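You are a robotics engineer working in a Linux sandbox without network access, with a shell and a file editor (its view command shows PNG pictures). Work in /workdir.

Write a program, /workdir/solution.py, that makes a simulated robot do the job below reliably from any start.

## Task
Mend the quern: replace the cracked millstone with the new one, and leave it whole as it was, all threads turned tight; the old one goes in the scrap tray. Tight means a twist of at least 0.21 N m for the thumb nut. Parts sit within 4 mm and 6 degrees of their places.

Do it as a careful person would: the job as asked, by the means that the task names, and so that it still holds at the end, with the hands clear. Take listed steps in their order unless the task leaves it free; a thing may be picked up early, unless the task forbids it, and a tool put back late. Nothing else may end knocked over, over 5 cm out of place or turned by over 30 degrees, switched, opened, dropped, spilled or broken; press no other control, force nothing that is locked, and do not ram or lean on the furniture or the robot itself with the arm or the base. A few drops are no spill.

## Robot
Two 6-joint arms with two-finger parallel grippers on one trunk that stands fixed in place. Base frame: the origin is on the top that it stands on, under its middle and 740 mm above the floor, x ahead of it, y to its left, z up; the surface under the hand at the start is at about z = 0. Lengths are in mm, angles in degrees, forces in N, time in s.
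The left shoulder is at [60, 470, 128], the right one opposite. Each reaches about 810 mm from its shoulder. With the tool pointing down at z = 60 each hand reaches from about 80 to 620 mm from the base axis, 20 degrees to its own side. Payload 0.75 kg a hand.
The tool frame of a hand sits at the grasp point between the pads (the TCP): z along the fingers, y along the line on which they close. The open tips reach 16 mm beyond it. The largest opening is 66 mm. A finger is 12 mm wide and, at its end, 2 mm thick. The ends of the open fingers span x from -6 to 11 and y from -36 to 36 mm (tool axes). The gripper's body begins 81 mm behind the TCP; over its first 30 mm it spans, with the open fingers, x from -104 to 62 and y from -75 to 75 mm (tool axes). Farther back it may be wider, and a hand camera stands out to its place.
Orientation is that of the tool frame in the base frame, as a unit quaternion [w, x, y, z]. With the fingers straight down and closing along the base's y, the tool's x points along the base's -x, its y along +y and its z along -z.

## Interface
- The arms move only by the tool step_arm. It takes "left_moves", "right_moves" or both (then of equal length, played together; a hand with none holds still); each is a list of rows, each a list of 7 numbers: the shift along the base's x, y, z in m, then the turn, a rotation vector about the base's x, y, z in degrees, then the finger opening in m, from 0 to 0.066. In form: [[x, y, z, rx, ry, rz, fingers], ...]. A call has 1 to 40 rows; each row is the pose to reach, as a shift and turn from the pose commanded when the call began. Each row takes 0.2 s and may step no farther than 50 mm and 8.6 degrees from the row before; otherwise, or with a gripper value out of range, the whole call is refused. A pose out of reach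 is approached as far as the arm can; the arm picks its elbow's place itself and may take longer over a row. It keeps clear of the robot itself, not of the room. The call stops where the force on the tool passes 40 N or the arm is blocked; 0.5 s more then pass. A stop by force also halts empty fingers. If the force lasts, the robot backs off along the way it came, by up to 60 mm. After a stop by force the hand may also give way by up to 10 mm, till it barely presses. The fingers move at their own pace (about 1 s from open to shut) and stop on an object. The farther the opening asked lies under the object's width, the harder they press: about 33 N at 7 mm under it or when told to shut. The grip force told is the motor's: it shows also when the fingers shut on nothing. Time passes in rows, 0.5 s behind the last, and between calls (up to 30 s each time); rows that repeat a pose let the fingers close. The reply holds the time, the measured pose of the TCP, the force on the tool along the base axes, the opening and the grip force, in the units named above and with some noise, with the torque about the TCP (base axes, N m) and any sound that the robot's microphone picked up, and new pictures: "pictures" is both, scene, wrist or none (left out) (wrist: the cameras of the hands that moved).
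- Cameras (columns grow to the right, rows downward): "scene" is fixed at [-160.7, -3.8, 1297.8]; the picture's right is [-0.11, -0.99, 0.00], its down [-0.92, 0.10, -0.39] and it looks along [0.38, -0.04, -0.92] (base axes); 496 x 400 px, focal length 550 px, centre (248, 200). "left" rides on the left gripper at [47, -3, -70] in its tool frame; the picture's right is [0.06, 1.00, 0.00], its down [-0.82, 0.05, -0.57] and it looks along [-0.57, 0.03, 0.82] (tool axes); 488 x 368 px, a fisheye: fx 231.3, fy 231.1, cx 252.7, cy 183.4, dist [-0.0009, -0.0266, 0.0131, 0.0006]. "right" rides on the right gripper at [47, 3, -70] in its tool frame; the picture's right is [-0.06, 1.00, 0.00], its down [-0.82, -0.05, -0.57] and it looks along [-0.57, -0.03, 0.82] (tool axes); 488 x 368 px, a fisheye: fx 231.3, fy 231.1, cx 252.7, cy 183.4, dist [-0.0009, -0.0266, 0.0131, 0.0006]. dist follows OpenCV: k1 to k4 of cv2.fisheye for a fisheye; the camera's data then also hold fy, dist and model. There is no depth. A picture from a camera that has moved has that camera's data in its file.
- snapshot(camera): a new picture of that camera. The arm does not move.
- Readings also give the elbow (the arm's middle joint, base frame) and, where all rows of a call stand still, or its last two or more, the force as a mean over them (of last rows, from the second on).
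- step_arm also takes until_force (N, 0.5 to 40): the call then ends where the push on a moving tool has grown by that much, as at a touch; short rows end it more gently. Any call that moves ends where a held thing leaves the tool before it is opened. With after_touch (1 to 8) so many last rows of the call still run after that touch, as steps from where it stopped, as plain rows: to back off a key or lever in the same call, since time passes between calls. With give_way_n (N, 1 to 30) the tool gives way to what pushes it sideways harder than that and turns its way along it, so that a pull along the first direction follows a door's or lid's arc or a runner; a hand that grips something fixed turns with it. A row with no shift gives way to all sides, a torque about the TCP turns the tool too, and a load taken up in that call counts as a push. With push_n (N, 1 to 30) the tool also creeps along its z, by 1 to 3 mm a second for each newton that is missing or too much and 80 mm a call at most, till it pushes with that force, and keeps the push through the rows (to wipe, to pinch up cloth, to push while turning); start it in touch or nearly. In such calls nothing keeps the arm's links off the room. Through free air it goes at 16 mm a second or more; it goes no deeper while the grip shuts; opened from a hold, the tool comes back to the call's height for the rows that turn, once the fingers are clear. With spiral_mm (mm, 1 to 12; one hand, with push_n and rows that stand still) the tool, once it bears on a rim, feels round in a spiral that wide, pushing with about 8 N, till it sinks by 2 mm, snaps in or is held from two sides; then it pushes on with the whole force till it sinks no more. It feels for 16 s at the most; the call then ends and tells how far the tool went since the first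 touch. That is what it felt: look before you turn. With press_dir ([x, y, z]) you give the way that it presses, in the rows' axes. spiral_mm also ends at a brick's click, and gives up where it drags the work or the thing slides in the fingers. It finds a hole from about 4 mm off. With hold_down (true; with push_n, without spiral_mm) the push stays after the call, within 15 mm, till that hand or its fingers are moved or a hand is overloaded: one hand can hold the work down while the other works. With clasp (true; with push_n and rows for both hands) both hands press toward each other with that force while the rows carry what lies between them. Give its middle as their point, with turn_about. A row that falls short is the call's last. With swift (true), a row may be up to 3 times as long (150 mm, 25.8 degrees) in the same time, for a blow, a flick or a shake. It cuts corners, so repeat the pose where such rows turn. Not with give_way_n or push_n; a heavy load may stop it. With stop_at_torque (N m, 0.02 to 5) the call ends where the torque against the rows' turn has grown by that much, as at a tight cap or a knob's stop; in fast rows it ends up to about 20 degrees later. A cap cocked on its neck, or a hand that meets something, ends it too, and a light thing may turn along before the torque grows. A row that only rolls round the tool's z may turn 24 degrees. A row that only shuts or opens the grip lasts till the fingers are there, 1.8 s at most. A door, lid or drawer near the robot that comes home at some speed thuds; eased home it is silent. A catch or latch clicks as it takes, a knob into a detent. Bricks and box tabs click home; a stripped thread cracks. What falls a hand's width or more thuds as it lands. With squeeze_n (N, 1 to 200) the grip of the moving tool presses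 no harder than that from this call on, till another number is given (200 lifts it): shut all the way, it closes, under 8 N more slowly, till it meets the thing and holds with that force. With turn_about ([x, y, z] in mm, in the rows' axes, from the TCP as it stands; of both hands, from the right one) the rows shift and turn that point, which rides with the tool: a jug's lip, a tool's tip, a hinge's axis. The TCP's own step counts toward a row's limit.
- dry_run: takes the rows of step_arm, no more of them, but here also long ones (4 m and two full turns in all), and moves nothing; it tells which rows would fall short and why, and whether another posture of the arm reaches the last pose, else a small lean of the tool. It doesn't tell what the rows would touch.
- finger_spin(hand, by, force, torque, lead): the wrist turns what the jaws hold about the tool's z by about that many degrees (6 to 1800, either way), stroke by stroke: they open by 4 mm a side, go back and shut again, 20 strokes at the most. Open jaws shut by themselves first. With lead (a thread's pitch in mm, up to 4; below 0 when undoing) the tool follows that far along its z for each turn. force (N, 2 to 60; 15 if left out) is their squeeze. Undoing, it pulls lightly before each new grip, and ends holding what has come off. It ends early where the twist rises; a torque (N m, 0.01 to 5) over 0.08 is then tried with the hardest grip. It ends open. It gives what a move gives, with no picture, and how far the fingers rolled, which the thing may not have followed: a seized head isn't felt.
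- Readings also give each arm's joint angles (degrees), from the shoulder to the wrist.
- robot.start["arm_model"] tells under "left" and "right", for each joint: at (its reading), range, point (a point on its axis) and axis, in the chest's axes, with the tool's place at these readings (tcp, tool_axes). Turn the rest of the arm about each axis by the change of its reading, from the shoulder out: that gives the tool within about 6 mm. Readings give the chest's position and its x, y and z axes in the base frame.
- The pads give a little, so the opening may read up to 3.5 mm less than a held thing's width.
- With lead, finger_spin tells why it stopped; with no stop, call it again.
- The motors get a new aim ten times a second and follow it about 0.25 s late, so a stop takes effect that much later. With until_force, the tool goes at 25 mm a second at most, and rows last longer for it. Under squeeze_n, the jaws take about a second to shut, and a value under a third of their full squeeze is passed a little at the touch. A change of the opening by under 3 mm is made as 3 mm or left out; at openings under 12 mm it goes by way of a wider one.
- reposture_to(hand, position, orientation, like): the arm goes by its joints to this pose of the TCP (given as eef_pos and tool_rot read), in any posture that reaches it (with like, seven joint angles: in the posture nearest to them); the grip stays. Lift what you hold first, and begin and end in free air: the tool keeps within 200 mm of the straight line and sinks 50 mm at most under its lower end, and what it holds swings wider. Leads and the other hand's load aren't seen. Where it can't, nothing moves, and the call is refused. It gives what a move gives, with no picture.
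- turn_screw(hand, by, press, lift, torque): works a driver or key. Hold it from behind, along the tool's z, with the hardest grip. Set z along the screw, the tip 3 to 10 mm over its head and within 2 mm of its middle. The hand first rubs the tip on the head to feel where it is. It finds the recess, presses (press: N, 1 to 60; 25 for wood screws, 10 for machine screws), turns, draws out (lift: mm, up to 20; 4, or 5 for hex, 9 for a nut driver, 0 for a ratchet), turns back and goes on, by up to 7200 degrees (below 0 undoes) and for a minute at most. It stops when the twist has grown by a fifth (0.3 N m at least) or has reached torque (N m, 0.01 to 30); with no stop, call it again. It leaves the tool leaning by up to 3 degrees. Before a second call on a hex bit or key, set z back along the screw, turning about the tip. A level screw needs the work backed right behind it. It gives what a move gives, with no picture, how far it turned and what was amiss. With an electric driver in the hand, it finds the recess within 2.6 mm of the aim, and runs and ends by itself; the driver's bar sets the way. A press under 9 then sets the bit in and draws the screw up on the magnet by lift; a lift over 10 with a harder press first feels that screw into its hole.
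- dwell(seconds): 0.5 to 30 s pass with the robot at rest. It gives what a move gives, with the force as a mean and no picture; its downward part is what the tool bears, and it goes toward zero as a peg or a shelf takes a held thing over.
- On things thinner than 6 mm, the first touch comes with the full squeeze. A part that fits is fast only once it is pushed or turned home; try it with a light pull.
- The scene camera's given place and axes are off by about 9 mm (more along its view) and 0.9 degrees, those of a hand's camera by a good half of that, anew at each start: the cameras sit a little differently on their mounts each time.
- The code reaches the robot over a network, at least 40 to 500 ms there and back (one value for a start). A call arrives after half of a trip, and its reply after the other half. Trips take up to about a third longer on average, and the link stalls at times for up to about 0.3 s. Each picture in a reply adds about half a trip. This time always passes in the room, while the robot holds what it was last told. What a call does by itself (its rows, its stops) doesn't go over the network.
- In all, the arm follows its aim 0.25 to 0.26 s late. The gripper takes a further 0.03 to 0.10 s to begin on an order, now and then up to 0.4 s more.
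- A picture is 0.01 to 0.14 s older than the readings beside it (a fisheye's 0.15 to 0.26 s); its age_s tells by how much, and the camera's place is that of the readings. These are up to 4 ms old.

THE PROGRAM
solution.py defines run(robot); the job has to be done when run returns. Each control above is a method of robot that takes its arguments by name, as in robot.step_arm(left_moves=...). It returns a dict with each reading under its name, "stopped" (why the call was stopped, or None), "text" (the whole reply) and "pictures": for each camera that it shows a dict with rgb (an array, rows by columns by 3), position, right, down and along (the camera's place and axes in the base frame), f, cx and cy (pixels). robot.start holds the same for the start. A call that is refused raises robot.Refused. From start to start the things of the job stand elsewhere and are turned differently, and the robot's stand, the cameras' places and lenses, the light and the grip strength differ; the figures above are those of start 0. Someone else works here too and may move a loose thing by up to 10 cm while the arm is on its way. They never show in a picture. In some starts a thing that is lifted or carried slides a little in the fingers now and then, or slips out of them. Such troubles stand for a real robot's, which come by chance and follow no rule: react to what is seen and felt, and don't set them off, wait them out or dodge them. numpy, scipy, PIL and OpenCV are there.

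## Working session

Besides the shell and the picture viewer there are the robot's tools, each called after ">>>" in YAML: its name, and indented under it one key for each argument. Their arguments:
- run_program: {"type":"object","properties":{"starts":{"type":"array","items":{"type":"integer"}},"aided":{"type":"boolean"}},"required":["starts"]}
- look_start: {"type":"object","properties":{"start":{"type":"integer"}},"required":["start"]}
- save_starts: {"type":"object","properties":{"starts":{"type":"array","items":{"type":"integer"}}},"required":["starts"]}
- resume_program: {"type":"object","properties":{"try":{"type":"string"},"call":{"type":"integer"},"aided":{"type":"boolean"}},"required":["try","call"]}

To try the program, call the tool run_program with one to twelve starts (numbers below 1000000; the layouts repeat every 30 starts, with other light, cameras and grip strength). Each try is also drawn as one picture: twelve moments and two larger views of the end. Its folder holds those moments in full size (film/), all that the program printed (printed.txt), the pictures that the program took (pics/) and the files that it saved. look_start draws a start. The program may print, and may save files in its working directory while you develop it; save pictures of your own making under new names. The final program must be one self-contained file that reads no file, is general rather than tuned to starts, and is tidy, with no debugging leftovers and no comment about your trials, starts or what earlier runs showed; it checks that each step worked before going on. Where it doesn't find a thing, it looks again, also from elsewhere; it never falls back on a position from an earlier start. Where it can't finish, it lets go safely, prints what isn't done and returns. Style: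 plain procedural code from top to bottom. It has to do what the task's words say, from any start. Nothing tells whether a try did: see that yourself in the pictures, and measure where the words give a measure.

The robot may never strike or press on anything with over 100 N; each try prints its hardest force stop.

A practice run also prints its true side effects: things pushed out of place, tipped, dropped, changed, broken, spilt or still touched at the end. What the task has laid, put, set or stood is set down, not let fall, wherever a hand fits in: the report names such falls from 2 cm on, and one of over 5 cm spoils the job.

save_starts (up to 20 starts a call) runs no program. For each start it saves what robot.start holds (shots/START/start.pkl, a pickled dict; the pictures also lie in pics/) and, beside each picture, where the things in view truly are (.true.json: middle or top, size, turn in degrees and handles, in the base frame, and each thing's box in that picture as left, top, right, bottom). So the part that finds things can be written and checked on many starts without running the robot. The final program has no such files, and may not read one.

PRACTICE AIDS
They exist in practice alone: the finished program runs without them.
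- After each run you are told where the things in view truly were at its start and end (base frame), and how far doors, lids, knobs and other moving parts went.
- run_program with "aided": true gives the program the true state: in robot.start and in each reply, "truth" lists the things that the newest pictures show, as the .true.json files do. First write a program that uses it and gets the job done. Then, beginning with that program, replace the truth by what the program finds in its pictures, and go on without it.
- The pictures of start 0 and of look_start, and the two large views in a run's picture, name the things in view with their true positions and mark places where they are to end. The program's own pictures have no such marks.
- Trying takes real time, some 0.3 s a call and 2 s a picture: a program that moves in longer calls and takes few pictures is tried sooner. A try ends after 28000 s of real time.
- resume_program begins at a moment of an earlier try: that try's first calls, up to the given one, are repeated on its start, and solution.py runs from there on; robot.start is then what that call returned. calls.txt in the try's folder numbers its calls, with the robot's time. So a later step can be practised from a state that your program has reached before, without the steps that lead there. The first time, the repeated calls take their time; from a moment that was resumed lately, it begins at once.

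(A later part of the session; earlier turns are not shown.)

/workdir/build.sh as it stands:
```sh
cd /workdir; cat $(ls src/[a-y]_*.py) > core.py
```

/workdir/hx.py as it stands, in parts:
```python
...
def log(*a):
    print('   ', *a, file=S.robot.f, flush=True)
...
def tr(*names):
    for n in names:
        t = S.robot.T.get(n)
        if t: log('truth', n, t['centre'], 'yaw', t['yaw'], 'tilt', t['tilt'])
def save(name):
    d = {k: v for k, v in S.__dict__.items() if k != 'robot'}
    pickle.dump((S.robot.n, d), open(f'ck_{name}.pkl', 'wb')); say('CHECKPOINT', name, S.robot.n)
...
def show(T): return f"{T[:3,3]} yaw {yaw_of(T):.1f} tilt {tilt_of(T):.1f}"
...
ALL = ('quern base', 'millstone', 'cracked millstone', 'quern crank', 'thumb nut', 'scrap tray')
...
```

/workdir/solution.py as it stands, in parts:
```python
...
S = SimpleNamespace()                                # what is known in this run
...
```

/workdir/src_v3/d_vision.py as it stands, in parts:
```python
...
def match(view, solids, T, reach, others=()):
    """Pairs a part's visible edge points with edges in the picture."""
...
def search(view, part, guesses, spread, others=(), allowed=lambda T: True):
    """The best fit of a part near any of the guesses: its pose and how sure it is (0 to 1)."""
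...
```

```bash
cd /workdir; cat hx.py stub.py final.py drop.py; cat queue.txt; ls runs | tail -20; ls runs/058_start94; tail -50 runs/058_start94/calls.txt | cut -c1-200
```

```text
"""dev harness: logging proxy, checkpoints, truth comparison"""
import sys, pickle, time, copy, os
sys.path.insert(0, '/workdir')
import numpy as np
import core
from core import *
np.set_printoptions(precision=1, suppress=True, linewidth=200)
class Proxy:
    def __init__(s, robot):
        s.r = robot; s.start = robot.start; s.Refused = robot.Refused; s.n = 0; s.log = []; s.T = {}; s.f = open('log.txt', 'w'); s.last = robot.start; s.t0 = time.time(); s.cpu = time.process_time()
        s.note(robot.start)
    def note(s, r):
        for t in r.get('truth') or []: s.T[t['name']] = t
    def __getattr__(s, name):
        def f(**kw):
            r = getattr(s.r, name)(**kw); s.n += 1; s.note(r)
            if 'time' in r: s.last = r
            s.log.append((s.n, name, kw, dict(r)))
            h = 'left' if 'left_moves' in kw or kw.get('hand') == 'left' else 'right' if 'right_moves' in kw or kw.get('hand') == 'right' else None
            line = f"{s.n} {name} t={r.get('time')} " + ' '.join(f'{k}={v}' for k, v in kw.items() if not k.endswith('_moves') and k not in ('pictures', 'position', 'orientation'))
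            if h:
                a = copy.copy(S.arms[h]); read_arm(a, r)
                line += f" {h[0]} rows={len(kw.get(h+'_moves', []))} at={a.at[:3,3]} tilt={gap(a.at, spin(yaw_of(a.at)+180)@DOWN)[3:5]} j7={a.q[5]:.1f} F={r[h+'_wrist_force']} T={r[h+'_torque']} w={r[h+'_grip_width']}/{r[h+'_grip_force']}"
            if r.get('stopped'): line += ' STOPPED ' + r['stopped']
            for l in r['text'].split('\n'):
                k = l.split(':')[0]
                if not (k.startswith(('time', 'stops so far', 'chest', 'left_', 'right_', 'taken', 'stopped')) or 'joints allow' in k): line += ' # ' + l
            print(line, file=s.f, flush=True)
            return r
        return f
def log(*a):
    print('   ', *a, file=S.robot.f, flush=True)
def say(*a):
    print(*a); log(*a)
def tr(*names):
    for n in names:
        t = S.robot.T.get(n)
        if t: log('truth', n, t['centre'], 'yaw', t['yaw'], 'tilt', t['tilt'])
def save(name):
    d = {k: v for k, v in S.__dict__.items() if k != 'robot'}
    pickle.dump((S.robot.n, d), open(f'ck_{name}.pkl', 'wb')); say('CHECKPOINT', name, S.robot.n)
def load(robot, path):
    n, d = pickle.load(open('/workdir/runs/' + path, 'rb')); S.__dict__.update(d); S.robot = Proxy(robot); S.robot.n = n
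def finish():
    pickle.dump((S.robot.start, S.robot.log), open('log.pkl', 'wb'))
    say('calls', S.robot.n, 'real', round(time.time() - S.robot.t0), 'cpu', round(time.process_time() - S.robot.cpu))
def show(T): return f"{T[:3,3]} yaw {yaw_of(T):.1f} tilt {tilt_of(T):.1f}"
def draw(view, items, scale=3):
    im = cv2.resize(view.rgb[:, :, ::-1].copy(), None, fx=scale, fy=scale, interpolation=cv2.INTER_CUBIC).clip(0,255)
    im = (255*(im/255.)**0.7).astype(np.uint8)
    m=cv2.resize(view.clear,None,fx=scale,fy=scale,interpolation=cv2.INTER_NEAREST)
    cv2.drawContours(im,cv2.findContours(m,cv2.RETR_LIST,cv2.CHAIN_APPROX_NONE)[0],-1,(255,0,255),1)
    for px, col in items:
        for x, y in px:
            if abs(x) < 2000 and abs(y) < 2000: cv2.circle(im, (int(round((x+.5)*scale-.5)), int(round((y+.5)*scale-.5))), 1, col, -1)
    return im
core.log = log; core.show = show; core.say = say; core.tr = tr; core.save = save
VIEWS = []
_photo = core.photo
def photo(arm=None):
    v = _photo(arm); v.n = S.robot.n; v.state = {p.name: (None if p.at is None else p.at.copy(), p.mounted) for p in S.parts}; v.tool = None if arm is None else arm.at.copy()
    VIEWS.append(v); return v
core.photo = photo
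_finish = finish
def finish():
    pickle.dump([copy.copy(v) for v in VIEWS], open('views.pkl', 'wb')); _finish()

def reload_parts():
    old = {p.name: p for p in S.parts}; make_parts()
    for p in S.parts: p.at, p.mounted = old[p.name].at, old[p.name].mounted
    for a in S.arms.values():
        if a.load is not None: a.load = [p for p in S.parts if p.name == a.load.name][0]
_observe = core.observe
def observe(view, part, *a, **k):
    r = _observe(view, part, *a, **k); view.after = {p.name: (None if p.at is None else p.at.copy(), p.mounted) for p in S.parts}; return r
core.observe = observe

ALL = ('quern base', 'millstone', 'cracked millstone', 'quern crank', 'thumb nut', 'scrap tray')
def devrun(robot, ck=None, first=0, before=None):
    try:
        if ck:
            load(robot, ck); reload_parts()
            if before: before()
        else:
            prepare(Proxy(robot)); log([(a.offsets, a.mount[:3, 3]) for a in S.arms.values()], show(S.base.at)); tr(*ALL); save('0')
        for k, (name, action) in enumerate(STEPS):
            if k >= first:
                action(); tr(*ALL); save(str(k + 1))
        say('mended')
        let_go()
    finally:
        finish()

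def resync():
    """after resuming in the middle of a step: take the arms as they stand"""
    call('dwell', seconds=0.5)
    for a in S.arms.values():
        a.command, a.slack, a.load = a.q - [0, 0.4, 0.2, 0, 0, 0], SLACK / 2, None
        a.fingers = min(66, a.width)
        align_command(a)
def choose(robot, table):
    t = robot.dwell(seconds=0.5)['time']
    def when(run, n): return float([l.split()[1] for l in open(f'/workdir/runs/{run}/calls.txt') if l.split()[0] == str(n)][0])
    run, n, k, before = min(table, key=lambda e: abs(when(e[0], e[1]) + 1 - t))
    print('resuming', run, n, k)
    devrun(robot, f'{run}/ck_{k}.pkl', k, before)
import sys; sys.path.insert(0, '/workdir')
from hx import *
def run(robot): devrun(robot)
import re
src = open('/workdir/core.py').read().split('\n')
out = [l for l in src if not re.match(r'\s*(log|tr|say|save)\(', l)]
text = '\n'.join(out).rstrip('\n') + '\n'
assert not re.search(r'\b(log|tr|show|say|save)\(', text.replace('np.log(', ''))
open('/workdir/solution.py', 'w').write(text)
print(len(out), 'lines; longest', max(map(len, out)))
"""dev: let the held part go at an offset from the spindle; queue in queue.txt: run ck dist angle"""
from hx import *
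def run(robot):
    Q=open('/workdir/queue.txt').read().strip().split('\n'); open('/workdir/queue.txt','w').write('\n'.join(Q[1:])+'\n')
    name,k,dist,ang=Q[0].split(); k=int(k); dist=float(dist); ang=float(ang); print('EXP',Q[0])
    _travel=core.travel
    class Done(Exception): pass
    def travel(arm,T,pace=28.0):
        if arm.load is None: return _travel(arm,T,pace)
        part=arm.load
        away=(T[:2,3] if part.home is None else part.home[:2,3])-S.base.at[:2,3]
        a=np.degrees(np.arctan2(away[1],away[0]))+ang
        top=BOARD_Z+(CRANK_SEAT+49 if S.crank.mounted else SPINDLE_TOP)+14+part.grasp.hang+8*part.heavy
        goal=(swung(arm,part,S.base.at) if part.home is None else seat_of(part) if part is not S.nut else swung(arm,part,S.base.at))@inv(arm.held)
        goal[2,3]=top; goal=pose(spin(a)[:3,0]*dist)@goal
        _travel(arm,leaned(arm,goal),pace)
        arm.load=None; grip(arm,JAWS); call('dwell',seconds=2)
        save('drop')
        glide(arm, leaned(arm, up(30) @ arm.at), 15); core.photo(arm); overview()
        for n in ALL:
            t=S.robot.T.get(n); b=S.robot.T['quern base']
            if t and n!='scrap tray': print(n,t['centre'],'yaw',t['yaw'],'tilt',t['tilt'])
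        raise Done
    core.travel=travel
    try: devrun(robot,f'{name}/ck_{k}.pkl',k)
    except Done: pass

045_start70
046_start70
047_start70
048_start70
049_start70
050_start70
051_start70
052_start70
053_start70
054_start70
055_start70
056_start107
056_start109
056_start95
057_start95
058_start90
058_start91
058_start92
058_start93
058_start94
calls.txt
film
film.png
pics
printed.txt
solution.py
150 281.3 s step_arm
151 282.4 s dwell
152 282.5 s snapshot
153 284.4 s step_arm
154 286.7 s step_arm
155 288.9 s step_arm
156 290.3 s step_arm
157 292.6 s step_arm
158 294.8 s step_arm
159 295.8 s step_arm
160 296.8 s step_arm
161 297.9 s step_arm
162 298.9 s step_arm
163 299.9 s step_arm
164 301.1 s dwell
165 301.2 s snapshot
166 302.3 s step_arm
167 303.4 s dwell
168 303.5 s snapshot
169 305.3 s step_arm
170 307.5 s step_arm
171 309.8 s step_arm
172 311.2 s step_arm
173 312.4 s step_arm
174 314.1 s step_arm
175 315.2 s dwell
176 315.3 s snapshot
177 316.7 s step_arm
178 317.5 s step_arm
179 319.1 s step_arm
180 321.3 s step_arm
181 322.5 s dwell
182 322.6 s snapshot
183 327.1 s step_arm
184 329.7 s step_arm
185 330.9 s dwell
186 331.0 s snapshot
187 332.5 s dwell
188 332.7 s snapshot
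189 338.4 s step_arm
190 339.6 s dwell
191 339.7 s snapshot
192 341.8 s step_arm
193 343.0 s dwell
194 343.1 s snapshot
195 345.6 s step_arm
196 347.7 s dwell
197 347.8 s snapshot
198 353.9 s step_arm
199 355.2 s step_arm
```

```bash
cd /workdir; ls runs/058_start94/pics | tail -40; cat runs/058_start94/printed.txt; cat vw.py; cat src/b_pose.py
```

```text
095_scene.json
095_scene.png
097_scene.json
097_scene.png
099_scene.json
099_scene.png
106_left.json
106_left.png
112_left.json
112_left.png
125_left.json
125_left.png
139_left.json
139_left.png
155_left.json
155_left.png
166_left.json
166_left.png
171_left.json
171_left.png
183_left.json
183_left.png
197_left.json
197_left.png
200_left.json
200_left.png
209_left.json
209_left.png
215_left.json
215_left.png
220_left.json
220_left.png
222_left.json
222_left.png
225_scene.json
225_scene.png
228_left.json
228_left.png
231_scene.json
231_scene.png
The thumb nut slipped out of the fingers; looking for it.
Stopped: the thumb nut cannot be taken from where it lies. Not done: take off the thumb nut; take off the crank; put the cracked stone in the scrap tray; fit the new stone; fit the crank; fit and tighten the thumb nut.
"""vw.py run n1 n2 ... : montage of views (by call number) with the outlines known AFTER the view (state of next view) """
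from hx import *
import argparse
a=argparse.ArgumentParser(); a.add_argument('run'); a.add_argument('n',type=int,nargs='*'); a.add_argument('-s',type=float,default=2); a.add_argument('-c',type=int,default=2); a.add_argument('-x',type=int,nargs=4); a.add_argument('-o',action='store_true')
a=a.parse_args(); make_parts()
V=pickle.load(open(f'runs/{a.run}/views.pkl','rb'))
if not a.n: print([(v.n, v.arm.name[0] if v.arm else 's') for v in V]); sys.exit()
ims=[]
for n in a.n:
    v=min(V,key=lambda v:abs(v.n-n)); items=[]
    st=getattr(v,'after',v.state)
    for p in S.parts: p.at=st[p.name][0]
    if a.o:
        for p in S.parts:
            if p.at is not None:
                P,px,_=outline(v,p.solids,p.at,screens(p)); items.append((px[usable(v,px)],(0,255,0)))
    im=draw(v,items,a.s)
    if a.x: im=im[int(a.x[1]*a.s):int(a.x[3]*a.s),int(a.x[0]*a.s):int(a.x[2]*a.s)]
    im=im.copy(); cv2.putText(im,str(v.n),(4,16),0,0.6,(0,255,255),2); ims.append(im)
h=max(i.shape[0] for i in ims); w=max(i.shape[1] for i in ims)
ims=[cv2.copyMakeBorder(i,0,h-i.shape[0],0,w-i.shape[1],0) for i in ims]
while len(ims)%a.c: ims.append(np.zeros_like(ims[0]))
cv2.imwrite('v/a.png',np.vstack([np.hstack(ims[i:i+a.c]) for i in range(0,len(ims),a.c)]))
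# ---------------------------------------------------------------- poses and kinematics

def pose(shift=(0, 0, 0), turn=(0, 0, 0)):
    T = np.eye(4)
    T[:3, :3] = cv2.Rodrigues(np.radians(np.array(turn, float)))[0]
    T[:3, 3] = shift
    return T


def step(v):
    return pose(v[:3], v[3:])


def up(z):
    return pose((0, 0, z))


def spin(angle):
    return pose(turn=(0, 0, angle))


def inv(T):
    return np.linalg.inv(T)


def put(T, points):
    return np.asarray(points, float) @ T[:3, :3].T + T[:3, 3]


def rotvec(R):
    v = np.array([R[2, 1] - R[1, 2], R[0, 2] - R[2, 0], R[1, 0] - R[0, 1]]) / 2
    sine, cosine = np.linalg.norm(v), (R[0, 0] + R[1, 1] + R[2, 2] - 1) / 2
    if cosine < -0.9:
        return np.degrees(cv2.Rodrigues(R[:3, :3].copy())[0].ravel())
    return np.degrees(v * (np.arctan2(sine, cosine) / sine if sine > 1e-9 else 1.0))


def gap(A, B):
    """Shift and turn, in the outer frame, that take pose B to pose A."""
    return np.r_[A[:3, 3] - B[:3, 3], rotvec(A[:3, :3] @ B[:3, :3].T)]


def moved(T, v):
    M = pose(turn=v[3:]) @ T
    M[:3, 3] = T[:3, 3] + v[:3]
    return M


def wrap(angle, period=360.0):
    return (angle + period / 2) % period - period / 2


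def yaw_of(T):
    return np.degrees(np.arctan2(T[1, 0], T[0, 0]))


def tilt_of(T):
    return np.degrees(np.arccos(np.clip(T[2, 2], -1, 1)))


def apart(A, B):
    return np.hypot(*(A[:2, 3] - B[:2, 3]))


def forward(arm, q):
    """Tool pose and Jacobian (per degree) at the joint angles q."""
    T, axes, points = np.eye(4), [], []
    for axis, point, angle in zip(arm.axes, arm.points, q - arm.zero):
        axes.append(T[:3, :3] @ axis)
        points.append(put(T, point))
        joint = pose(turn=axis * angle)
        joint[:3, 3] = point - joint[:3, :3] @ point
        T = T @ joint
    T = T @ arm.tool
    return T, np.c_[np.radians(np.cross(axes, T[:3, 3] - np.array(points))), axes].T


def inverse(arm, T, q):
    """Joint angles near q for the tool pose T, or None."""
    for _ in range(40):
        now, J = forward(arm, q)
        change = np.linalg.solve(J.T @ J + 1e-4 * np.eye(6), J.T @ gap(T, now))
        q = q + change * min(1.0, 25.0 / (abs(change).max() + 1e-9))
        if abs(change).max() < 1e-3:
            return q if np.linalg.norm(gap(T, now)) < 0.1 else None
    return None


def bend(arm, q):
    return SAG * forward(arm, q)[1][2] / np.radians(300.0)


def lever(arm, q):
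    """How far from the shoulder the weight of the loaded arm acts."""
    return abs(np.degrees(forward(arm, q)[1][2] @ [0, 1, -0.36, 0, -0.27, 0]))


def true_pose(arm, q):
    return forward(arm, q + arm.offsets + bend(arm, q))[0]


def joints_for(arm, T, spare=3.0):
    """Joint readings at which the tool truly is at T, or None if a joint has not so many degrees to spare."""
    side = np.sign(arm.points[0][1])
    q = np.array([-side * heading(arm, T), 10.0, 90.0, 0.0, 70.0, 0.0])
    q = inverse(arm, T, q)
    if q is None:
        return None
    q = wrap(q - arm.offsets - bend(arm, q))
    margin = np.maximum([0, 5, 13, 0, 0, 0], spare)
    return q if ((q > arm.limits[:, 0] + margin) & (q < arm.limits[:, 1] - margin)).all() else None


def heading(arm, T):
    d = T[:2, 3] - arm.points[0][:2]
    return np.degrees(np.arctan2(d[1], d[0]))


def stretch(arm, T):
    return apart(T, pose(arm.points[0]))


def aim(arm, point, lean=0.0, roll=0.0):
    """Tool pose at a point: fingers down, leaning away from the shoulder, camera on the shoulder's side."""
    at = pose(point)
    return at @ spin(heading(arm, at)) @ pose(turn=(0, -lean, 0)) @ spin(roll) @ DOWN


def make_arm(hand, start):
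    model, used = start["arm_model"][hand], [0, 1, 3, 4, 5, 6]
    chest = np.array(start["chest position"])
    tool = pose(np.array(model["tcp"]) + chest, rotvec(np.array(model["tool_axes"]).T))
    axes = np.array(model["axis"])[used]
    arm = SimpleNamespace(name=hand, tool=tool, axes=axes / np.linalg.norm(axes, axis=1, keepdims=True),
                          points=np.array(model["point"])[used] + chest, zero=np.array(model["at"])[used],
                          limits=np.array(model["range"])[used], offsets=np.zeros(6), slack=SLACK / 2,
                          fingers=OPEN, load=None, held=None)
    arm.limits[0, 1] = INWARD
    read_arm(arm, start)
    arm.command = arm.q
    arm.mount = inv(arm.read) @ camera_pose(start["pictures"][hand])
    return arm


def read_arm(arm, reply):
    w, *v = np.array(reply[arm.name + "_tool_rot"], float)
    size = np.linalg.norm(v)
    arm.read = pose(reply[arm.name + "_eef_pos"], np.array(v) / size * 2 * np.degrees(np.arctan2(size, w)))
    rough = np.delete(reply[arm.name + "_joint angles"], 2)
    fine = inverse(arm, arm.read, rough)
    arm.q = rough if fine is None else fine
    arm.at = true_pose(arm, arm.q)
    arm.width = reply[arm.name + "_grip_width"]
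    arm.force, arm.twist = reply[arm.name + "_wrist_force"], reply[arm.name + "_torque"][2]
```

```bash
cd /workdir; python3 - <<'E'
import cv2, numpy as np
ims=[cv2.imread(f'runs/058_start94/pics/{n}_left.png') for n in (171,183,197,200,209,215)]
ims=[cv2.resize(i[60:368,90:420],None,fx=2,fy=2,interpolation=cv2.INTER_CUBIC) for i in ims]
cv2.imwrite('v/a.png',np.vstack([np.hstack(ims[:3]),np.hstack(ims[3:])]))
E
grep -n snapshot runs/058_start94/calls.txt | tail -14
```

```text
113:113 224.9 s snapshot
127:127 246.2 s snapshot
137:137 262.0 s snapshot
141:141 265.4 s snapshot
152:152 282.5 s snapshot
165:165 301.2 s snapshot
168:168 303.5 s snapshot
176:176 315.3 s snapshot
182:182 322.6 s snapshot
186:186 331.0 s snapshot
188:188 332.7 s snapshot
191:191 339.7 s snapshot
194:194 343.1 s snapshot
197:197 347.8 s snapshot
```

View /workdir/v/a.png

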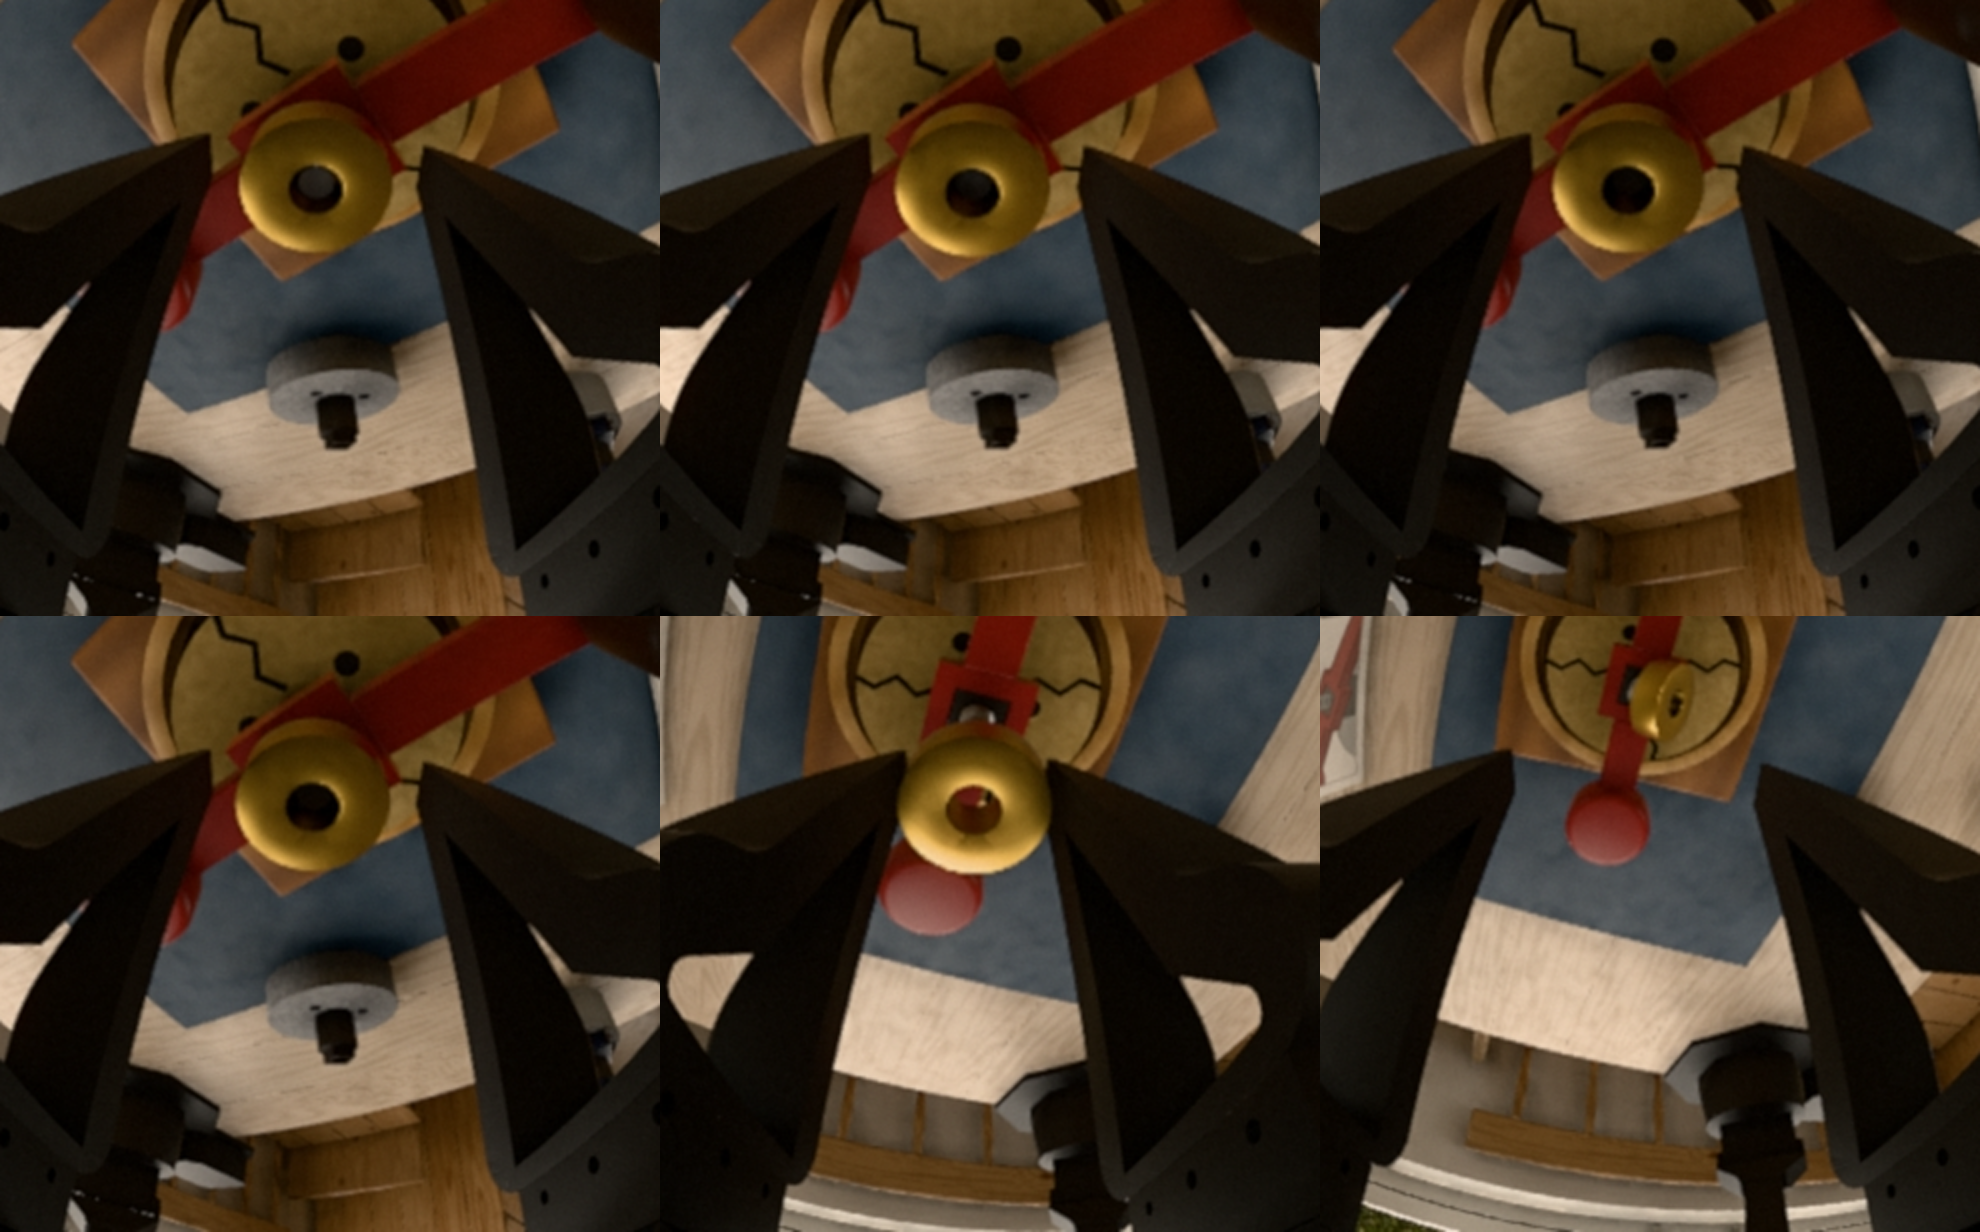

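```bash
cd /workdir; grep -l slipped runs/*/printed.txt | while read f; do echo "$f: $(grep -h -E 'slipped|mended|Stopped|Stuck' $f | tr '\n' '|' | cut -c1-200)"; done
cat >> hx.py <<'E'

_fetch = core.fetch_fallen
def fetch_fallen(arm, part):
    S.fallen = (arm.name, part.name); save('fall%d' % S.robot.n); tr(*ALL); _fetch(arm, part); log('fetched', part.name, show(part.at), part.mounted); tr(*ALL)
core.fetch_fallen = fetch_fallen
def refetch():
    arm, part = S.arms[S.fallen[0]], [p for p in S.parts if p.name == S.fallen[1]][0]
    _fetch(arm, part); log('fetched', part.name, show(part.at), part.mounted); tr(*ALL)
E
sh build.sh; cp stub.py solution.py
```

```text
runs/021_start10/printed.txt: The crank slipped out of the fingers; looking for it.|mended|
runs/021_start11/printed.txt: The new millstone slipped out of the fingers; looking for it.|mended|
runs/021_start14/printed.txt: The thumb nut slipped out of the fingers; looking for it.|The thumb nut slipped out of the fingers; looking for it.|The thumb nut slipped out of the fingers; looking for it.|The thumb nut slipped out 
runs/021_start18/printed.txt: The cracked millstone slipped out of the fingers; looking for it.|    raise Stuck(f"the {part.name} could not be gripped")|core.Stuck: the cracked millstone could not be gripped|
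runs/021_start35/printed.txt: The thumb nut slipped out of the fingers; looking for it.|The thumb nut slipped out of the fingers; looking for it.|The thumb nut slipped out of the fingers; looking for it.|The thumb nut slipped out 
runs/021_start4/printed.txt: The cracked millstone slipped out of the fingers; looking for it.|    raise Stuck(f"the {part.name} could not be gripped")|core.Stuck: the new millstone could not be gripped|
runs/028_start14/printed.txt: The crank slipped out of the fingers; looking for it.|    raise Stuck(f"the {arm.name} arm's way is blocked")|core.Stuck: the right arm's way is blocked|
runs/028_start15/printed.txt: The thumb nut slipped out of the fingers; looking for it.|mended|
runs/029_start14/printed.txt: The new millstone slipped out of the fingers; looking for it.|mended|
runs/030_start35/printed.txt: The cracked millstone slipped out of the fingers; looking for it.|Stopped: the left arm cannot carry the new millstone to its place. Not done: fit the new stone; fit the crank; fit and tighten the thu
runs/031_start37/printed.txt: The cracked millstone slipped out of the fingers; looking for it.|mended|
runs/032_start35/printed.txt: The new millstone slipped out of the fingers; looking for it.|mended|
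runs/034_start31/printed.txt: The thumb nut slipped out of the fingers; looking for it.|mended|
runs/035_start40/printed.txt: The thumb nut slipped out of the fingers; looking for it.|The thumb nut slipped out of the fingers; looking for it.|The thumb nut slipped out of the fingers; looking for it.|mended|
runs/038_start69/printed.txt: The crank slipped out of the fingers; looking for it.|The crank slipped out of the fingers; looking for it.|mended|
runs/038_start71/printed.txt: The new millstone slipped out of the fingers; looking for it.|The crank slipped out of the fingers; looking for it.|mended|
runs/038_start74/printed.txt: The crank slipped out of the fingers; looking for it.|    raise Stuck(f"the {part.name} could not be gripped")|core.Stuck: the crank could not be gripped|
runs/043_start76/printed.txt: The new millstone slipped out of the fingers; looking for it.|The new millstone slipped out of the fingers; looking for it.|
runs/044_start63/printed.txt: The crank slipped out of the fingers; looking for it.|mended|
runs/047_start70/printed.txt: The thumb nut slipped out of the fingers; looking for it.|
runs/054_start70/printed.txt: The thumb nut slipped out of the fingers; looking for it.|mended|
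runs/058_start92/printed.txt: The crank slipped out of the fingers; looking for it.|The quern is mended.|
runs/058_start94/printed.txt: The thumb nut slipped out of the fingers; looking for it.|Stopped: the thumb nut cannot be taken from where it lies. Not done: take off the thumb nut; take off the crank; put the cracked stone in the 
```

>>> run_program:
  starts: [94]
  aided: true

```text
start 94: the program ran to its end; ended at 889 s after 579 calls; force stops 0; side effects: none; picture: runs/059_start94/film.png
truly, at the start (base frame, mm): quern base middle [360.0, 40.0, 75.0], turned -85.0 degrees; millstone middle [164.0, 147.0, 39.0], turned -139.0 degrees; quern crank middle [360.0, 47.0, 140.0], turned -85.0 degrees; thumb nut middle [359.0, 49.0, 130.0], turned -85.0 degrees; cracked millstone middle [359.0, 49.0, 94.0], turned -85.0 degrees; scrap top [265.0, -178.0, 15.0], turned -89.0 degrees; scrap tray middle [265.0, -178.0, 22.0], turned -89.0 degrees; quern board middle [331.0, 16.0, 6.0], turned -89.0 degrees; quern leaflet middle [654.0, 7.0, 133.0], turned -86.0 degrees
truly, at the end (base frame, mm): quern base middle [357.0, 42.0, 75.0], turned -85.0 degrees; millstone middle [356.0, 52.0, 94.0], turned -85.0 degrees; quern crank middle [356.0, 50.0, 139.0], turned -85.0 degrees; thumb nut middle [356.0, 51.0, 130.0], turned 175.0 degrees; cracked millstone middle [266.0, -184.0, 44.0], turned -103.0 degrees; scrap top [265.0, -177.0, 15.0], turned -89.0 degrees; scrap tray middle [265.0, -177.0, 22.0], turned -89.0 degrees
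CHECKPOINT 0 75
The thumb nut slipped out of the fingers; looking for it.
CHECKPOINT fall181 181
CHECKPOINT 1 215
CHECKPOINT 2 250
CHECKPOINT 3 298
CHECKPOINT 4 358
CHECKPOINT 5 408
The thumb nut slipped out of the fingers; looking for it.
CHECKPOINT fall429 429
CHECKPOINT 6 574
mended
calls 579 real 1503 cpu 57
```

```bash
cd /workdir; cat lg.sh; sh lg.sh 059_start94 170 200 220; sh lg.sh 059_start94 422 450 220
```

```text
#!/bin/sh
# lg.sh run from to
awk -v a=${2:-0} -v b=${3:-99999} '/^[0-9]/{n=$1} n>=a&&n<=b' /workdir/runs/$1/log.txt | grep -v '^[0-9]* dwell\|^[0-9]* snapshot' | sed 's/step_arm //; s/ t=[0-9.]* //; s/ T=\[[^,]*,[^,]*,\([^]]*\)\]/ Tz=\1/; s/squeeze_n=200//; s/  */ /g' | cut -c1-${4:-260}
170squeeze_n=20 l rows=2 at=[359.5 48.6 150.9] tilt=[-0.1 0.2] j7=-159.7 F=[1.9, -3.7, 0.7] Tz= -0.01 w=29.2/18.4
171 l rows=8 at=[360.8 47.2 151.5] tilt=[-0.6 -0.3] j7=-0.3 F=[3.7, -4.6, -0.3] Tz= -0.09 w=29.2/18.2
172 l rows=8 at=[360.2 48.8 152. ] tilt=[-0.3 -0.2] j7=159.7 F=[2.6, -4.3, -0.2] Tz= 0.02 w=29.2/18.4
 stroke from 7.990538563884385
 truth thumb nut [360.0, 49.0, 140.0] yaw -10.0 tilt 1
 truth quern base [360.0, 40.0, 75.0] yaw -85.0 tilt 0
173 l rows=4 at=[360.2 49.1 160.5] tilt=[-0.3 -0.2] j7=160.0 F=[-2.8, 4.3, -2.6] Tz= -0.02 w=29.2/17.9
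174 l rows=3 at=[359.8 49.5 170.5] tilt=[-0.3 -0.2] j7=160.0 F=[-5.0, 5.4, -4.0] Tz= 0.02 w=29.2/18.1
175 l rows=4 at=[360.3 48.9 187. ] tilt=[-0.3 -0.2] j7=160.0 F=[-4.8, 6.0, -3.2] Tz= 0.05 w=29.2/18.5
 thumb nut seen 0.95 [360.6 48.3 167.4] yaw -125.1 tilt 0.5 change [0.1 0.3 0.3 0. 0. 0. ]
178 l rows=2 at=[360.6 48.7 200.4] tilt=[-0.3 -0.2] j7=160.0 F=[-4.5, 6.5, -3.8] Tz= 0.0 w=29.2/18.5
179 l rows=18 at=[407.4 153. 202. ] tilt=[-0.2 -0.5] j7=55.3 F=[5.0, -4.2, 1.3] Tz= 0.04 w=29.2/18.1
180 l rows=13 at=[432.9 211.8 200.5] tilt=[ 0. -0.1] j7=-5.0 F=[5.2, -3.9, 0.4] Tz= 0.0 w=29.2/18.4
181 l rows=11 at=[431.9 212.4 58.9] tilt=[-0.1 -0.2] j7=-5.0 F=[-0.3, 0.0, 0.8] Tz= 0.02 w=12.2/0.0 STOPPED stopped in row 11 (left hand): the held thing left the tool; the commanded pose is now the measured one
 CHECKPOINT fall181 181
 truth quern base [360.0, 40.0, 75.0] yaw -85.0 tilt 0
 truth millstone [164.0, 147.0, 38.0] yaw -139.0 tilt 13
 truth cracked millstone [359.0, 49.0, 94.0] yaw -85.0 tilt 0
 truth quern crank [359.0, 47.0, 140.0] yaw -85.0 tilt 0
 truth thumb nut [429.0, 214.0, 18.0] yaw -147.0 tilt 0
 truth scrap tray [265.0, -178.0, 22.0] yaw -89.0 tilt 0
182 l rows=2 at=[431.9 212.5 58.6] tilt=[-0. -0.1] j7=-5.1 F=[-0.6, 0.5, -1.0] Tz= -0.01 w=52.2/0.1
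183 l rows=3 at=[431.7 212.9 91.9] tilt=[-0.3 -0.6] j7=-5.1 F=[0.6, -0.1, -2.1] Tz= 0.02 w=52.2/0.0
 thumb nut seen 0.83 [431.4 213.1 10.8] yaw 89.6 tilt 0.0 change [-0.2 0.4 -0.2 -0. -0. 0. ]
 fetched thumb nut [431.4 213.1 10.8] yaw 89.6 tilt 0.0 False
 truth quern base [360.0, 40.0, 75.0] yaw -85.0 tilt 0
 truth millstone [164.0, 147.0, 38.0] yaw -139.0 tilt 13
 truth cracked millstone [359.0, 49.0, 94.0] yaw -85.0 tilt 0
 truth quern crank [359.0, 47.0, 140.0] yaw -85.0 tilt 0
 truth thumb nut [429.0, 214.0, 18.0] yaw -147.0 tilt 0
 truth scrap tray [265.0, -178.0, 22.0] yaw -89.0 tilt 0
186 l rows=2 at=[432.6 212.5 120.2] tilt=[-0.4 -0.7] j7=3.0 F=[0.9, 0.1, -1.8] Tz= -0.01 w=52.2/0.1
 thumb nut seen 0.77 [431.3 213. 10.8] yaw 89.6 tilt 0.1 change [-0.1 -0.1 0.1 -0. -0. 0. ]
189 l rows=6 at=[433.2 212.1 61.6] tilt=[-0.3 -0.8] j7=3.1 F=[0.2, 0.1, 1.6] Tz= -0.01 w=52.2/0.0
 thumb nut seen 0.75 [431.8 212.8 10.5] yaw 89.7 tilt 0.1 change [ 0.5 -0.2 -0.4 -0. -0. 0. ]
192 l rows=5 at=[431.8 212.5 36.2] tilt=[0.1 0.4] j7=2.4 F=[0.1, 0.4, 2.2] Tz= 0.01 w=52.2/0.2
193 l rows=3 at=[431.7 213.2 30.3] tilt=[-0.4 -0.1] j7=2.2 F=[1.9, -0.6, 2.2] Tz= 0.02 w=52.2/0.0
 thumb nut seen 0.78 [432. 212.8 10. ] yaw 89.7 tilt 0.2 change [ 0.2 -0.1 -0.5 -0. -0.1 0. ]
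196squeeze_n=20 l rows=2 at=[431.2 213.3 29.2] tilt=[-0.3 -0.2] j7=2.3 F=[-0.5, 0.3, 2.5] Tz= 0.0 w=29.2/18.4
197 l rows=3 at=[428.6 214.9 36.4] tilt=[-0. 0.3] j7=2.4 F=[0.6, -0.4, -3.3] Tz= 0.0 w=29.2/18.9
198 l rows=5 at=[431.1 213. 55.2] tilt=[-0.3 -0.2] j7=2.5 F=[0.6, 0.3, -3.7] Tz= 0.01 w=29.2/18.6
 thumb nut seen 0.77 [432.9 211.8 34.2] yaw 89.8 tilt 0.2 change [ 0.8 -0.5 -2.3 -0. -0. -0. ]
 thumb nut seen 0.78 [431.6 212.8 10. ] yaw 90.1 tilt 0.2 change [ 0.1 0. -0. -0. -0.1 -0. ]
424squeeze_n=20 l rows=2 at=[432.5 211.5 30.8] tilt=[-0.2 -0.4] j7=3.4 F=[1.8, -0.9, -0.1] Tz= 0.03 w=29.2/18.3
425 l rows=3 at=[430.6 212.7 36.8] tilt=[0.1 0.1] j7=3.5 F=[0.0, -0.4, -3.7] Tz= -0.01 w=29.2/18.3
426 l rows=5 at=[432.4 211.6 56.9] tilt=[-0.3 -0.6] j7=3.5 F=[0.9, -0.5, -3.9] Tz= 0.06 w=29.2/17.8
 thumb nut seen 0.70 [431.3 212.4 36.9] yaw 90.1 tilt 0.4 change [-0.6 -0.4 0.2 -0. -0.1 -0. ]
429 l rows=7 at=[432.9 211.2 201.5] tilt=[-0.3 -0.8] j7=3.4 F=[-0.6, -0.7, -2.3] Tz= -0.04 w=14.2/0.2 STOPPED stopped in row 7 (left hand): the held thing left the tool; the commanded pose is now the measured one # heard
 CHECKPOINT fall429 429
 truth quern base [359.0, 39.0, 75.0] yaw -85.0 tilt 0
 truth millstone [358.0, 49.0, 94.0] yaw -85.0 tilt 0
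 truth cracked millstone [266.0, -184.0, 44.0] yaw -103.0 tilt 0
 truth quern crank [358.0, 47.0, 140.0] yaw -84.0 tilt 0
 truth thumb nut [429.0, 214.0, 18.0] yaw -125.0 tilt 0
 truth scrap tray [265.0, -178.0, 22.0] yaw -89.0 tilt 0
430 l rows=2 at=[433.1 211.2 202.3] tilt=[-0.3 -0.8] j7=3.4 F=[0.3, -0.2, 0.5] Tz= 0.01 w=51.8/0.1
431 l rows=3 at=[433.1 211. 233.9] tilt=[-0.6 -1.1] j7=3.4 F=[-4.0, 2.0, -2.3] Tz= 0.01 w=51.8/0.1
 thumb nut seen 0.82 [430.8 212.7 11.1] yaw 90.1 tilt 0.0 change [-0.9 0.6 0.1 0. -0. -0. ]
 fetched thumb nut [430.8 212.7 11.1] yaw 90.1 tilt 0.0 False
 truth quern base [359.0, 39.0, 75.0] yaw -85.0 tilt 0
 truth millstone [358.0, 49.0, 94.0] yaw -85.0 tilt 0
 truth cracked millstone [266.0, -184.0, 44.0] yaw -103.0 tilt 0
 truth quern crank [358.0, 47.0, 140.0] yaw -84.0 tilt 0
 truth thumb nut [429.0, 214.0, 18.0] yaw -125.0 tilt 0
 truth scrap tray [265.0, -178.0, 22.0] yaw -89.0 tilt 0
434 l rows=9 at=[430.4 213. 120.7] tilt=[-0.1 -0.4] j7=3.4 F=[-1.2, -0.7, 2.2] Tz= -0.01 w=51.8/0.1
 thumb nut seen 0.83 [431.2 212.3 11.3] yaw 90.1 tilt 0.0 change [ 0.4 -0.3 0.2 -0. -0. -0. ]
437 l rows=6 at=[431.4 213.3 55.4] tilt=[-0.1 0.2] j7=3.0 F=[0.2, -0.2, 2.6] Tz= 0.0 w=51.8/0.0
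 thumb nut seen 0.73 [431.5 212.2 10.3] yaw 91.9 tilt 0.1 change [ 0.3 -0.1 -1. -0. -0. 1.8]
440 l rows=4 at=[431.8 213.2 34.2] tilt=[-0.1 0.2] j7=4.8 F=[0.3, -0.6, 1.7] Tz= 0.02 w=51.8/0.1
441 l rows=2 at=[430.7 212.1 30.5] tilt=[0.4 0. ] j7=5.9 F=[0.4, -0.5, 1.4] Tz= -0.02 w=51.8/0.0
442 l rows=2 at=[431.3 211. 29.8] tilt=[-0.1 -0.1] j7=5.0 F=[1.7, -0.3, 2.0] Tz= 0.02 w=51.8/0.1
443 l rows=2 at=[431. 212.3 29.7] tilt=[-0.1 0.2] j7=5.0 F=[0.0, 0.4, 0.0] Tz= 0.04 w=51.8/0.1
 thumb nut seen 0.80 [431.8 212.3 10.2] yaw 91.9 tilt 0.1 change [ 0.3 0.1 -0.1 -0.1 -0. -0. ]
446squeeze_n=20 l rows=2 at=[431.1 212.5 29.9] tilt=[0.1 0.2] j7=5.1 F=[1.4, -1.4, 0.1] Tz= 0.03 w=29.0/18.3
447 l rows=3 at=[429. 213.8 36.1] tilt=[0.4 0.7] j7=5.1 F=[1.8, 0.1, -3.7] Tz= 0.02 w=29.0/18.1
448 l rows=5 at=[430.7 212.8 56. ] tilt=[-0. -0.1] j7=5.2 F=[0.5, 0.5, -3.9] Tz= 0.03 w=29.0/18.1
 thumb nut seen 0.77 [432.8 211.6 34.4] yaw 91.9 tilt 0.6 change [ 1.1 -0.9 -2.4 0. -0. 0. ]
```

```bash
cd /workdir; python3 - <<'E'
import glob,re,numpy as np
for f in sorted(glob.glob('runs/0[2-9]*/log.txt')):
    L=open(f).read().split('\n'); base=None; tg=None; z0=None; n0=None
    for i,l in enumerate(L):
        m=re.search(r'quern seen \S+ \[\s*(\S+)\s+(\S+)',l)
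        if m: base=np.array([float(m[1]),float(m[2])])
        m=re.match(r'(\d+) step_arm t=(\S+) .*at=\[\s*(\S+)\s+(\S+)\s+(\S+?)\s*\].* w=(\S+)/(\S+)',l)
        if not m: continue
        n,t,x,y,z,w,g=map(float,m.groups())
        if 'squeeze_n' in l and g>5: tg=t; p0=np.array([x,y,z]); n0=n
        if 'left the tool' in l and tg:
            nx=[k for k in L[i:i+12] if ' seen ' in k and 'quern seen' not in k][:1]
            print(f[5:-8],int(n),'dt %.0f'%(t-tg),'from',p0.round(),'at',np.array([x,y,z]).round(),'dist to quern',None if base is None else round(np.hypot(*(base-[x,y]))), re.search(r'rows=\d+',l)[0], re.search(r'row \d+',l)[0], nx[0].strip()[:30] if nx else '')
E
```

```text
021_start10 353 dt 5 from [176. 204.  28.] at [175. 205. 155.] dist to quern 168 rows=6 row 5 crank seen 0.85 [163.8 203.7  
021_start11 289 dt 6 from [205. 217.  53.] at [204. 217. 184.] dist to quern 256 rows=6 row 5 new millstone seen 0.79 [205.3
021_start14 143 dt 8 from [330.  93. 149.] at [330.  93. 169.] dist to quern 1 rows=3 row 3 thumb nut seen 0.91 [327.   95
021_start14 163 dt 4 from [328.  95. 152.] at [327.  95. 177.] dist to quern 0 rows=5 row 4 thumb nut seen 0.80 [327.1  95
021_start14 184 dt 2 from [328.  94. 153.] at [327.  95. 174.] dist to quern 1 rows=3 row 3 thumb nut seen 0.80 [327.1  95
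021_start14 206 dt 4 from [328.  94. 150.] at [327.  95. 180.] dist to quern 1 rows=5 row 4 thumb nut seen 0.85 [323.6  98
021_start14 226 dt 4 from [323.  98. 152.] at [323. 100. 182.] dist to quern 2 rows=5 row 3 thumb nut seen 0.78 [320.7 102
021_start14 247 dt 3 from [321. 102. 153.] at [319. 106. 178.] dist to quern 4 rows=3 row 3 thumb nut seen 0.82 [319.5 104
021_start35 158 dt 9 from [358. -47. 148.] at [357. -45. 176.] dist to quern 1 rows=5 row 3 thumb nut seen 0.92 [357.7 -46
021_start35 180 dt 4 from [358. -45. 151.] at [358. -47. 180.] dist to quern 1 rows=5 row 4 thumb nut seen 0.80 [354.9 -48
021_start35 200 dt 4 from [355. -49. 152.] at [354. -50. 185.] dist to quern 2 rows=5 row 3 thumb nut seen 0.83 [353.2 -50
021_start35 222 dt 4 from [354. -50. 152.] at [354. -51. 193.] dist to quern 1 rows=5 row 3 thumb nut seen 0.82 [352.  -52
021_start35 242 dt 4 from [352. -53. 150.] at [351. -55. 171.] dist to quern 2 rows=5 row 3 thumb nut seen 0.91 [349.2 -56
021_start35 276 dt 6 from [349. -56. 151.] at [346. -57. 196.] dist to quern 3 rows=5 row 4 thumb nut seen 0.71 [346.8 -60
021_start4 416 dt 250 from [359.  48. 106.] at [ 293. -322.  223.] dist to quern 379 rows=14 row 6 cracked millstone seen 0.68 [ 
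028_start14 216 dt 12 from [333.  92. 130.] at [263. 260. 106.] dist to quern 180 rows=10 row 7 crank seen 0.81 [260.  259.9  
028_start15 167 dt 17 from [302.   6. 151.] at [264. 155. 207.] dist to quern 155 rows=20 row 20 thumb nut seen 0.82 [260.  154
028_start15 456 dt 62 from [256. 173.  31.] at [283. -10. 139.] dist to quern 25 rows=14 row 6 thumb nut seen 0.94 [301.4   7
029_start14 322 dt 3 from [112. 170.  53.] at [110. 169.  83.] dist to quern 234 rows=5 row 5 new millstone seen 0.90 [119.1
031_start37 249 dt 10 from [313.  57. 109.] at [314.  61. 190.] dist to quern 3 rows=7 row 6 cracked millstone seen 0.73 [3
032_start35 299 dt 7 from [186. 172.  55.] at [184. 169.  90.] dist to quern None rows=16 row 13 new millstone seen 0.70 [185.5
034_start31 392 dt 6 from [246. 215.  30.] at [244. 216. 142.] dist to quern 179 rows=7 row 4 thumb nut seen 0.85 [243.4 215
035_start40 178 dt 6 from [152. 158.  30.] at [150. 158. 203.] dist to quern 160 rows=7 row 7 thumb nut seen 0.77 [151.9 157
035_start40 198 dt 6 from [152. 158.  31.] at [152. 158. 177.] dist to quern 158 rows=7 row 6 thumb nut seen 0.82 [140.9 164
038_start69 326 dt 3 from [367. 204.  30.] at [367. 204.  56.] dist to quern 178 rows=5 row 5 crank seen 0.81 [362.2 204.9  
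038_start69 348 dt 9 from [364. 206.  29.] at [354. 145. 180.] dist to quern 118 rows=16 row 5 crank seen 0.88 [364.2 188.4  
038_start71 268 dt 7 from [206. 217.  55.] at [204. 217. 213.] dist to quern 255 rows=10 row 10 new millstone seen 0.75 [203.9
038_start71 346 dt 7 from [ 432. -130.   29.] at [ 432. -130.  184.] dist to quern 181 rows=6 row 6 crank seen 0.90 [ 431.7 -133.2
038_start74 369 dt 6 from [263. 254.  29.] at [262. 254. 156.] dist to quern 175 rows=6 row 5 crank seen 0.86 [258.4 235.9  
043_start76 315 dt 7 from [260. 278.  53.] at [259. 277. 208.] dist to quern 217 rows=9 row 9 new millstone seen 0.77 [254.4
044_start63 362 dt 9 from [439. 152.  28.] at [358.  86. 189.] dist to quern 74 rows=8 row 5 crank seen 0.82 [401.9 118.3  
047_start70 402 dt 7 from [359. 241.  30.] at [357. 242. 199.] dist to quern None rows=7 row 7 thumb nut seen 0.82 [359.3 262
054_start70 426 dt 3 from [302. 103. 142.] at [302. 103. 171.] dist to quern 30 rows=5 row 5 thumb nut seen 0.87 [299.3 104
059_start94 181 dt 22 from [360.  49. 151.] at [432. 212.  59.] dist to quern 179 rows=11 row 11 
059_start94 429 dt 6 from [432. 212.  31.] at [433. 211. 202.] dist to quern 180 rows=7 row 7 
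```

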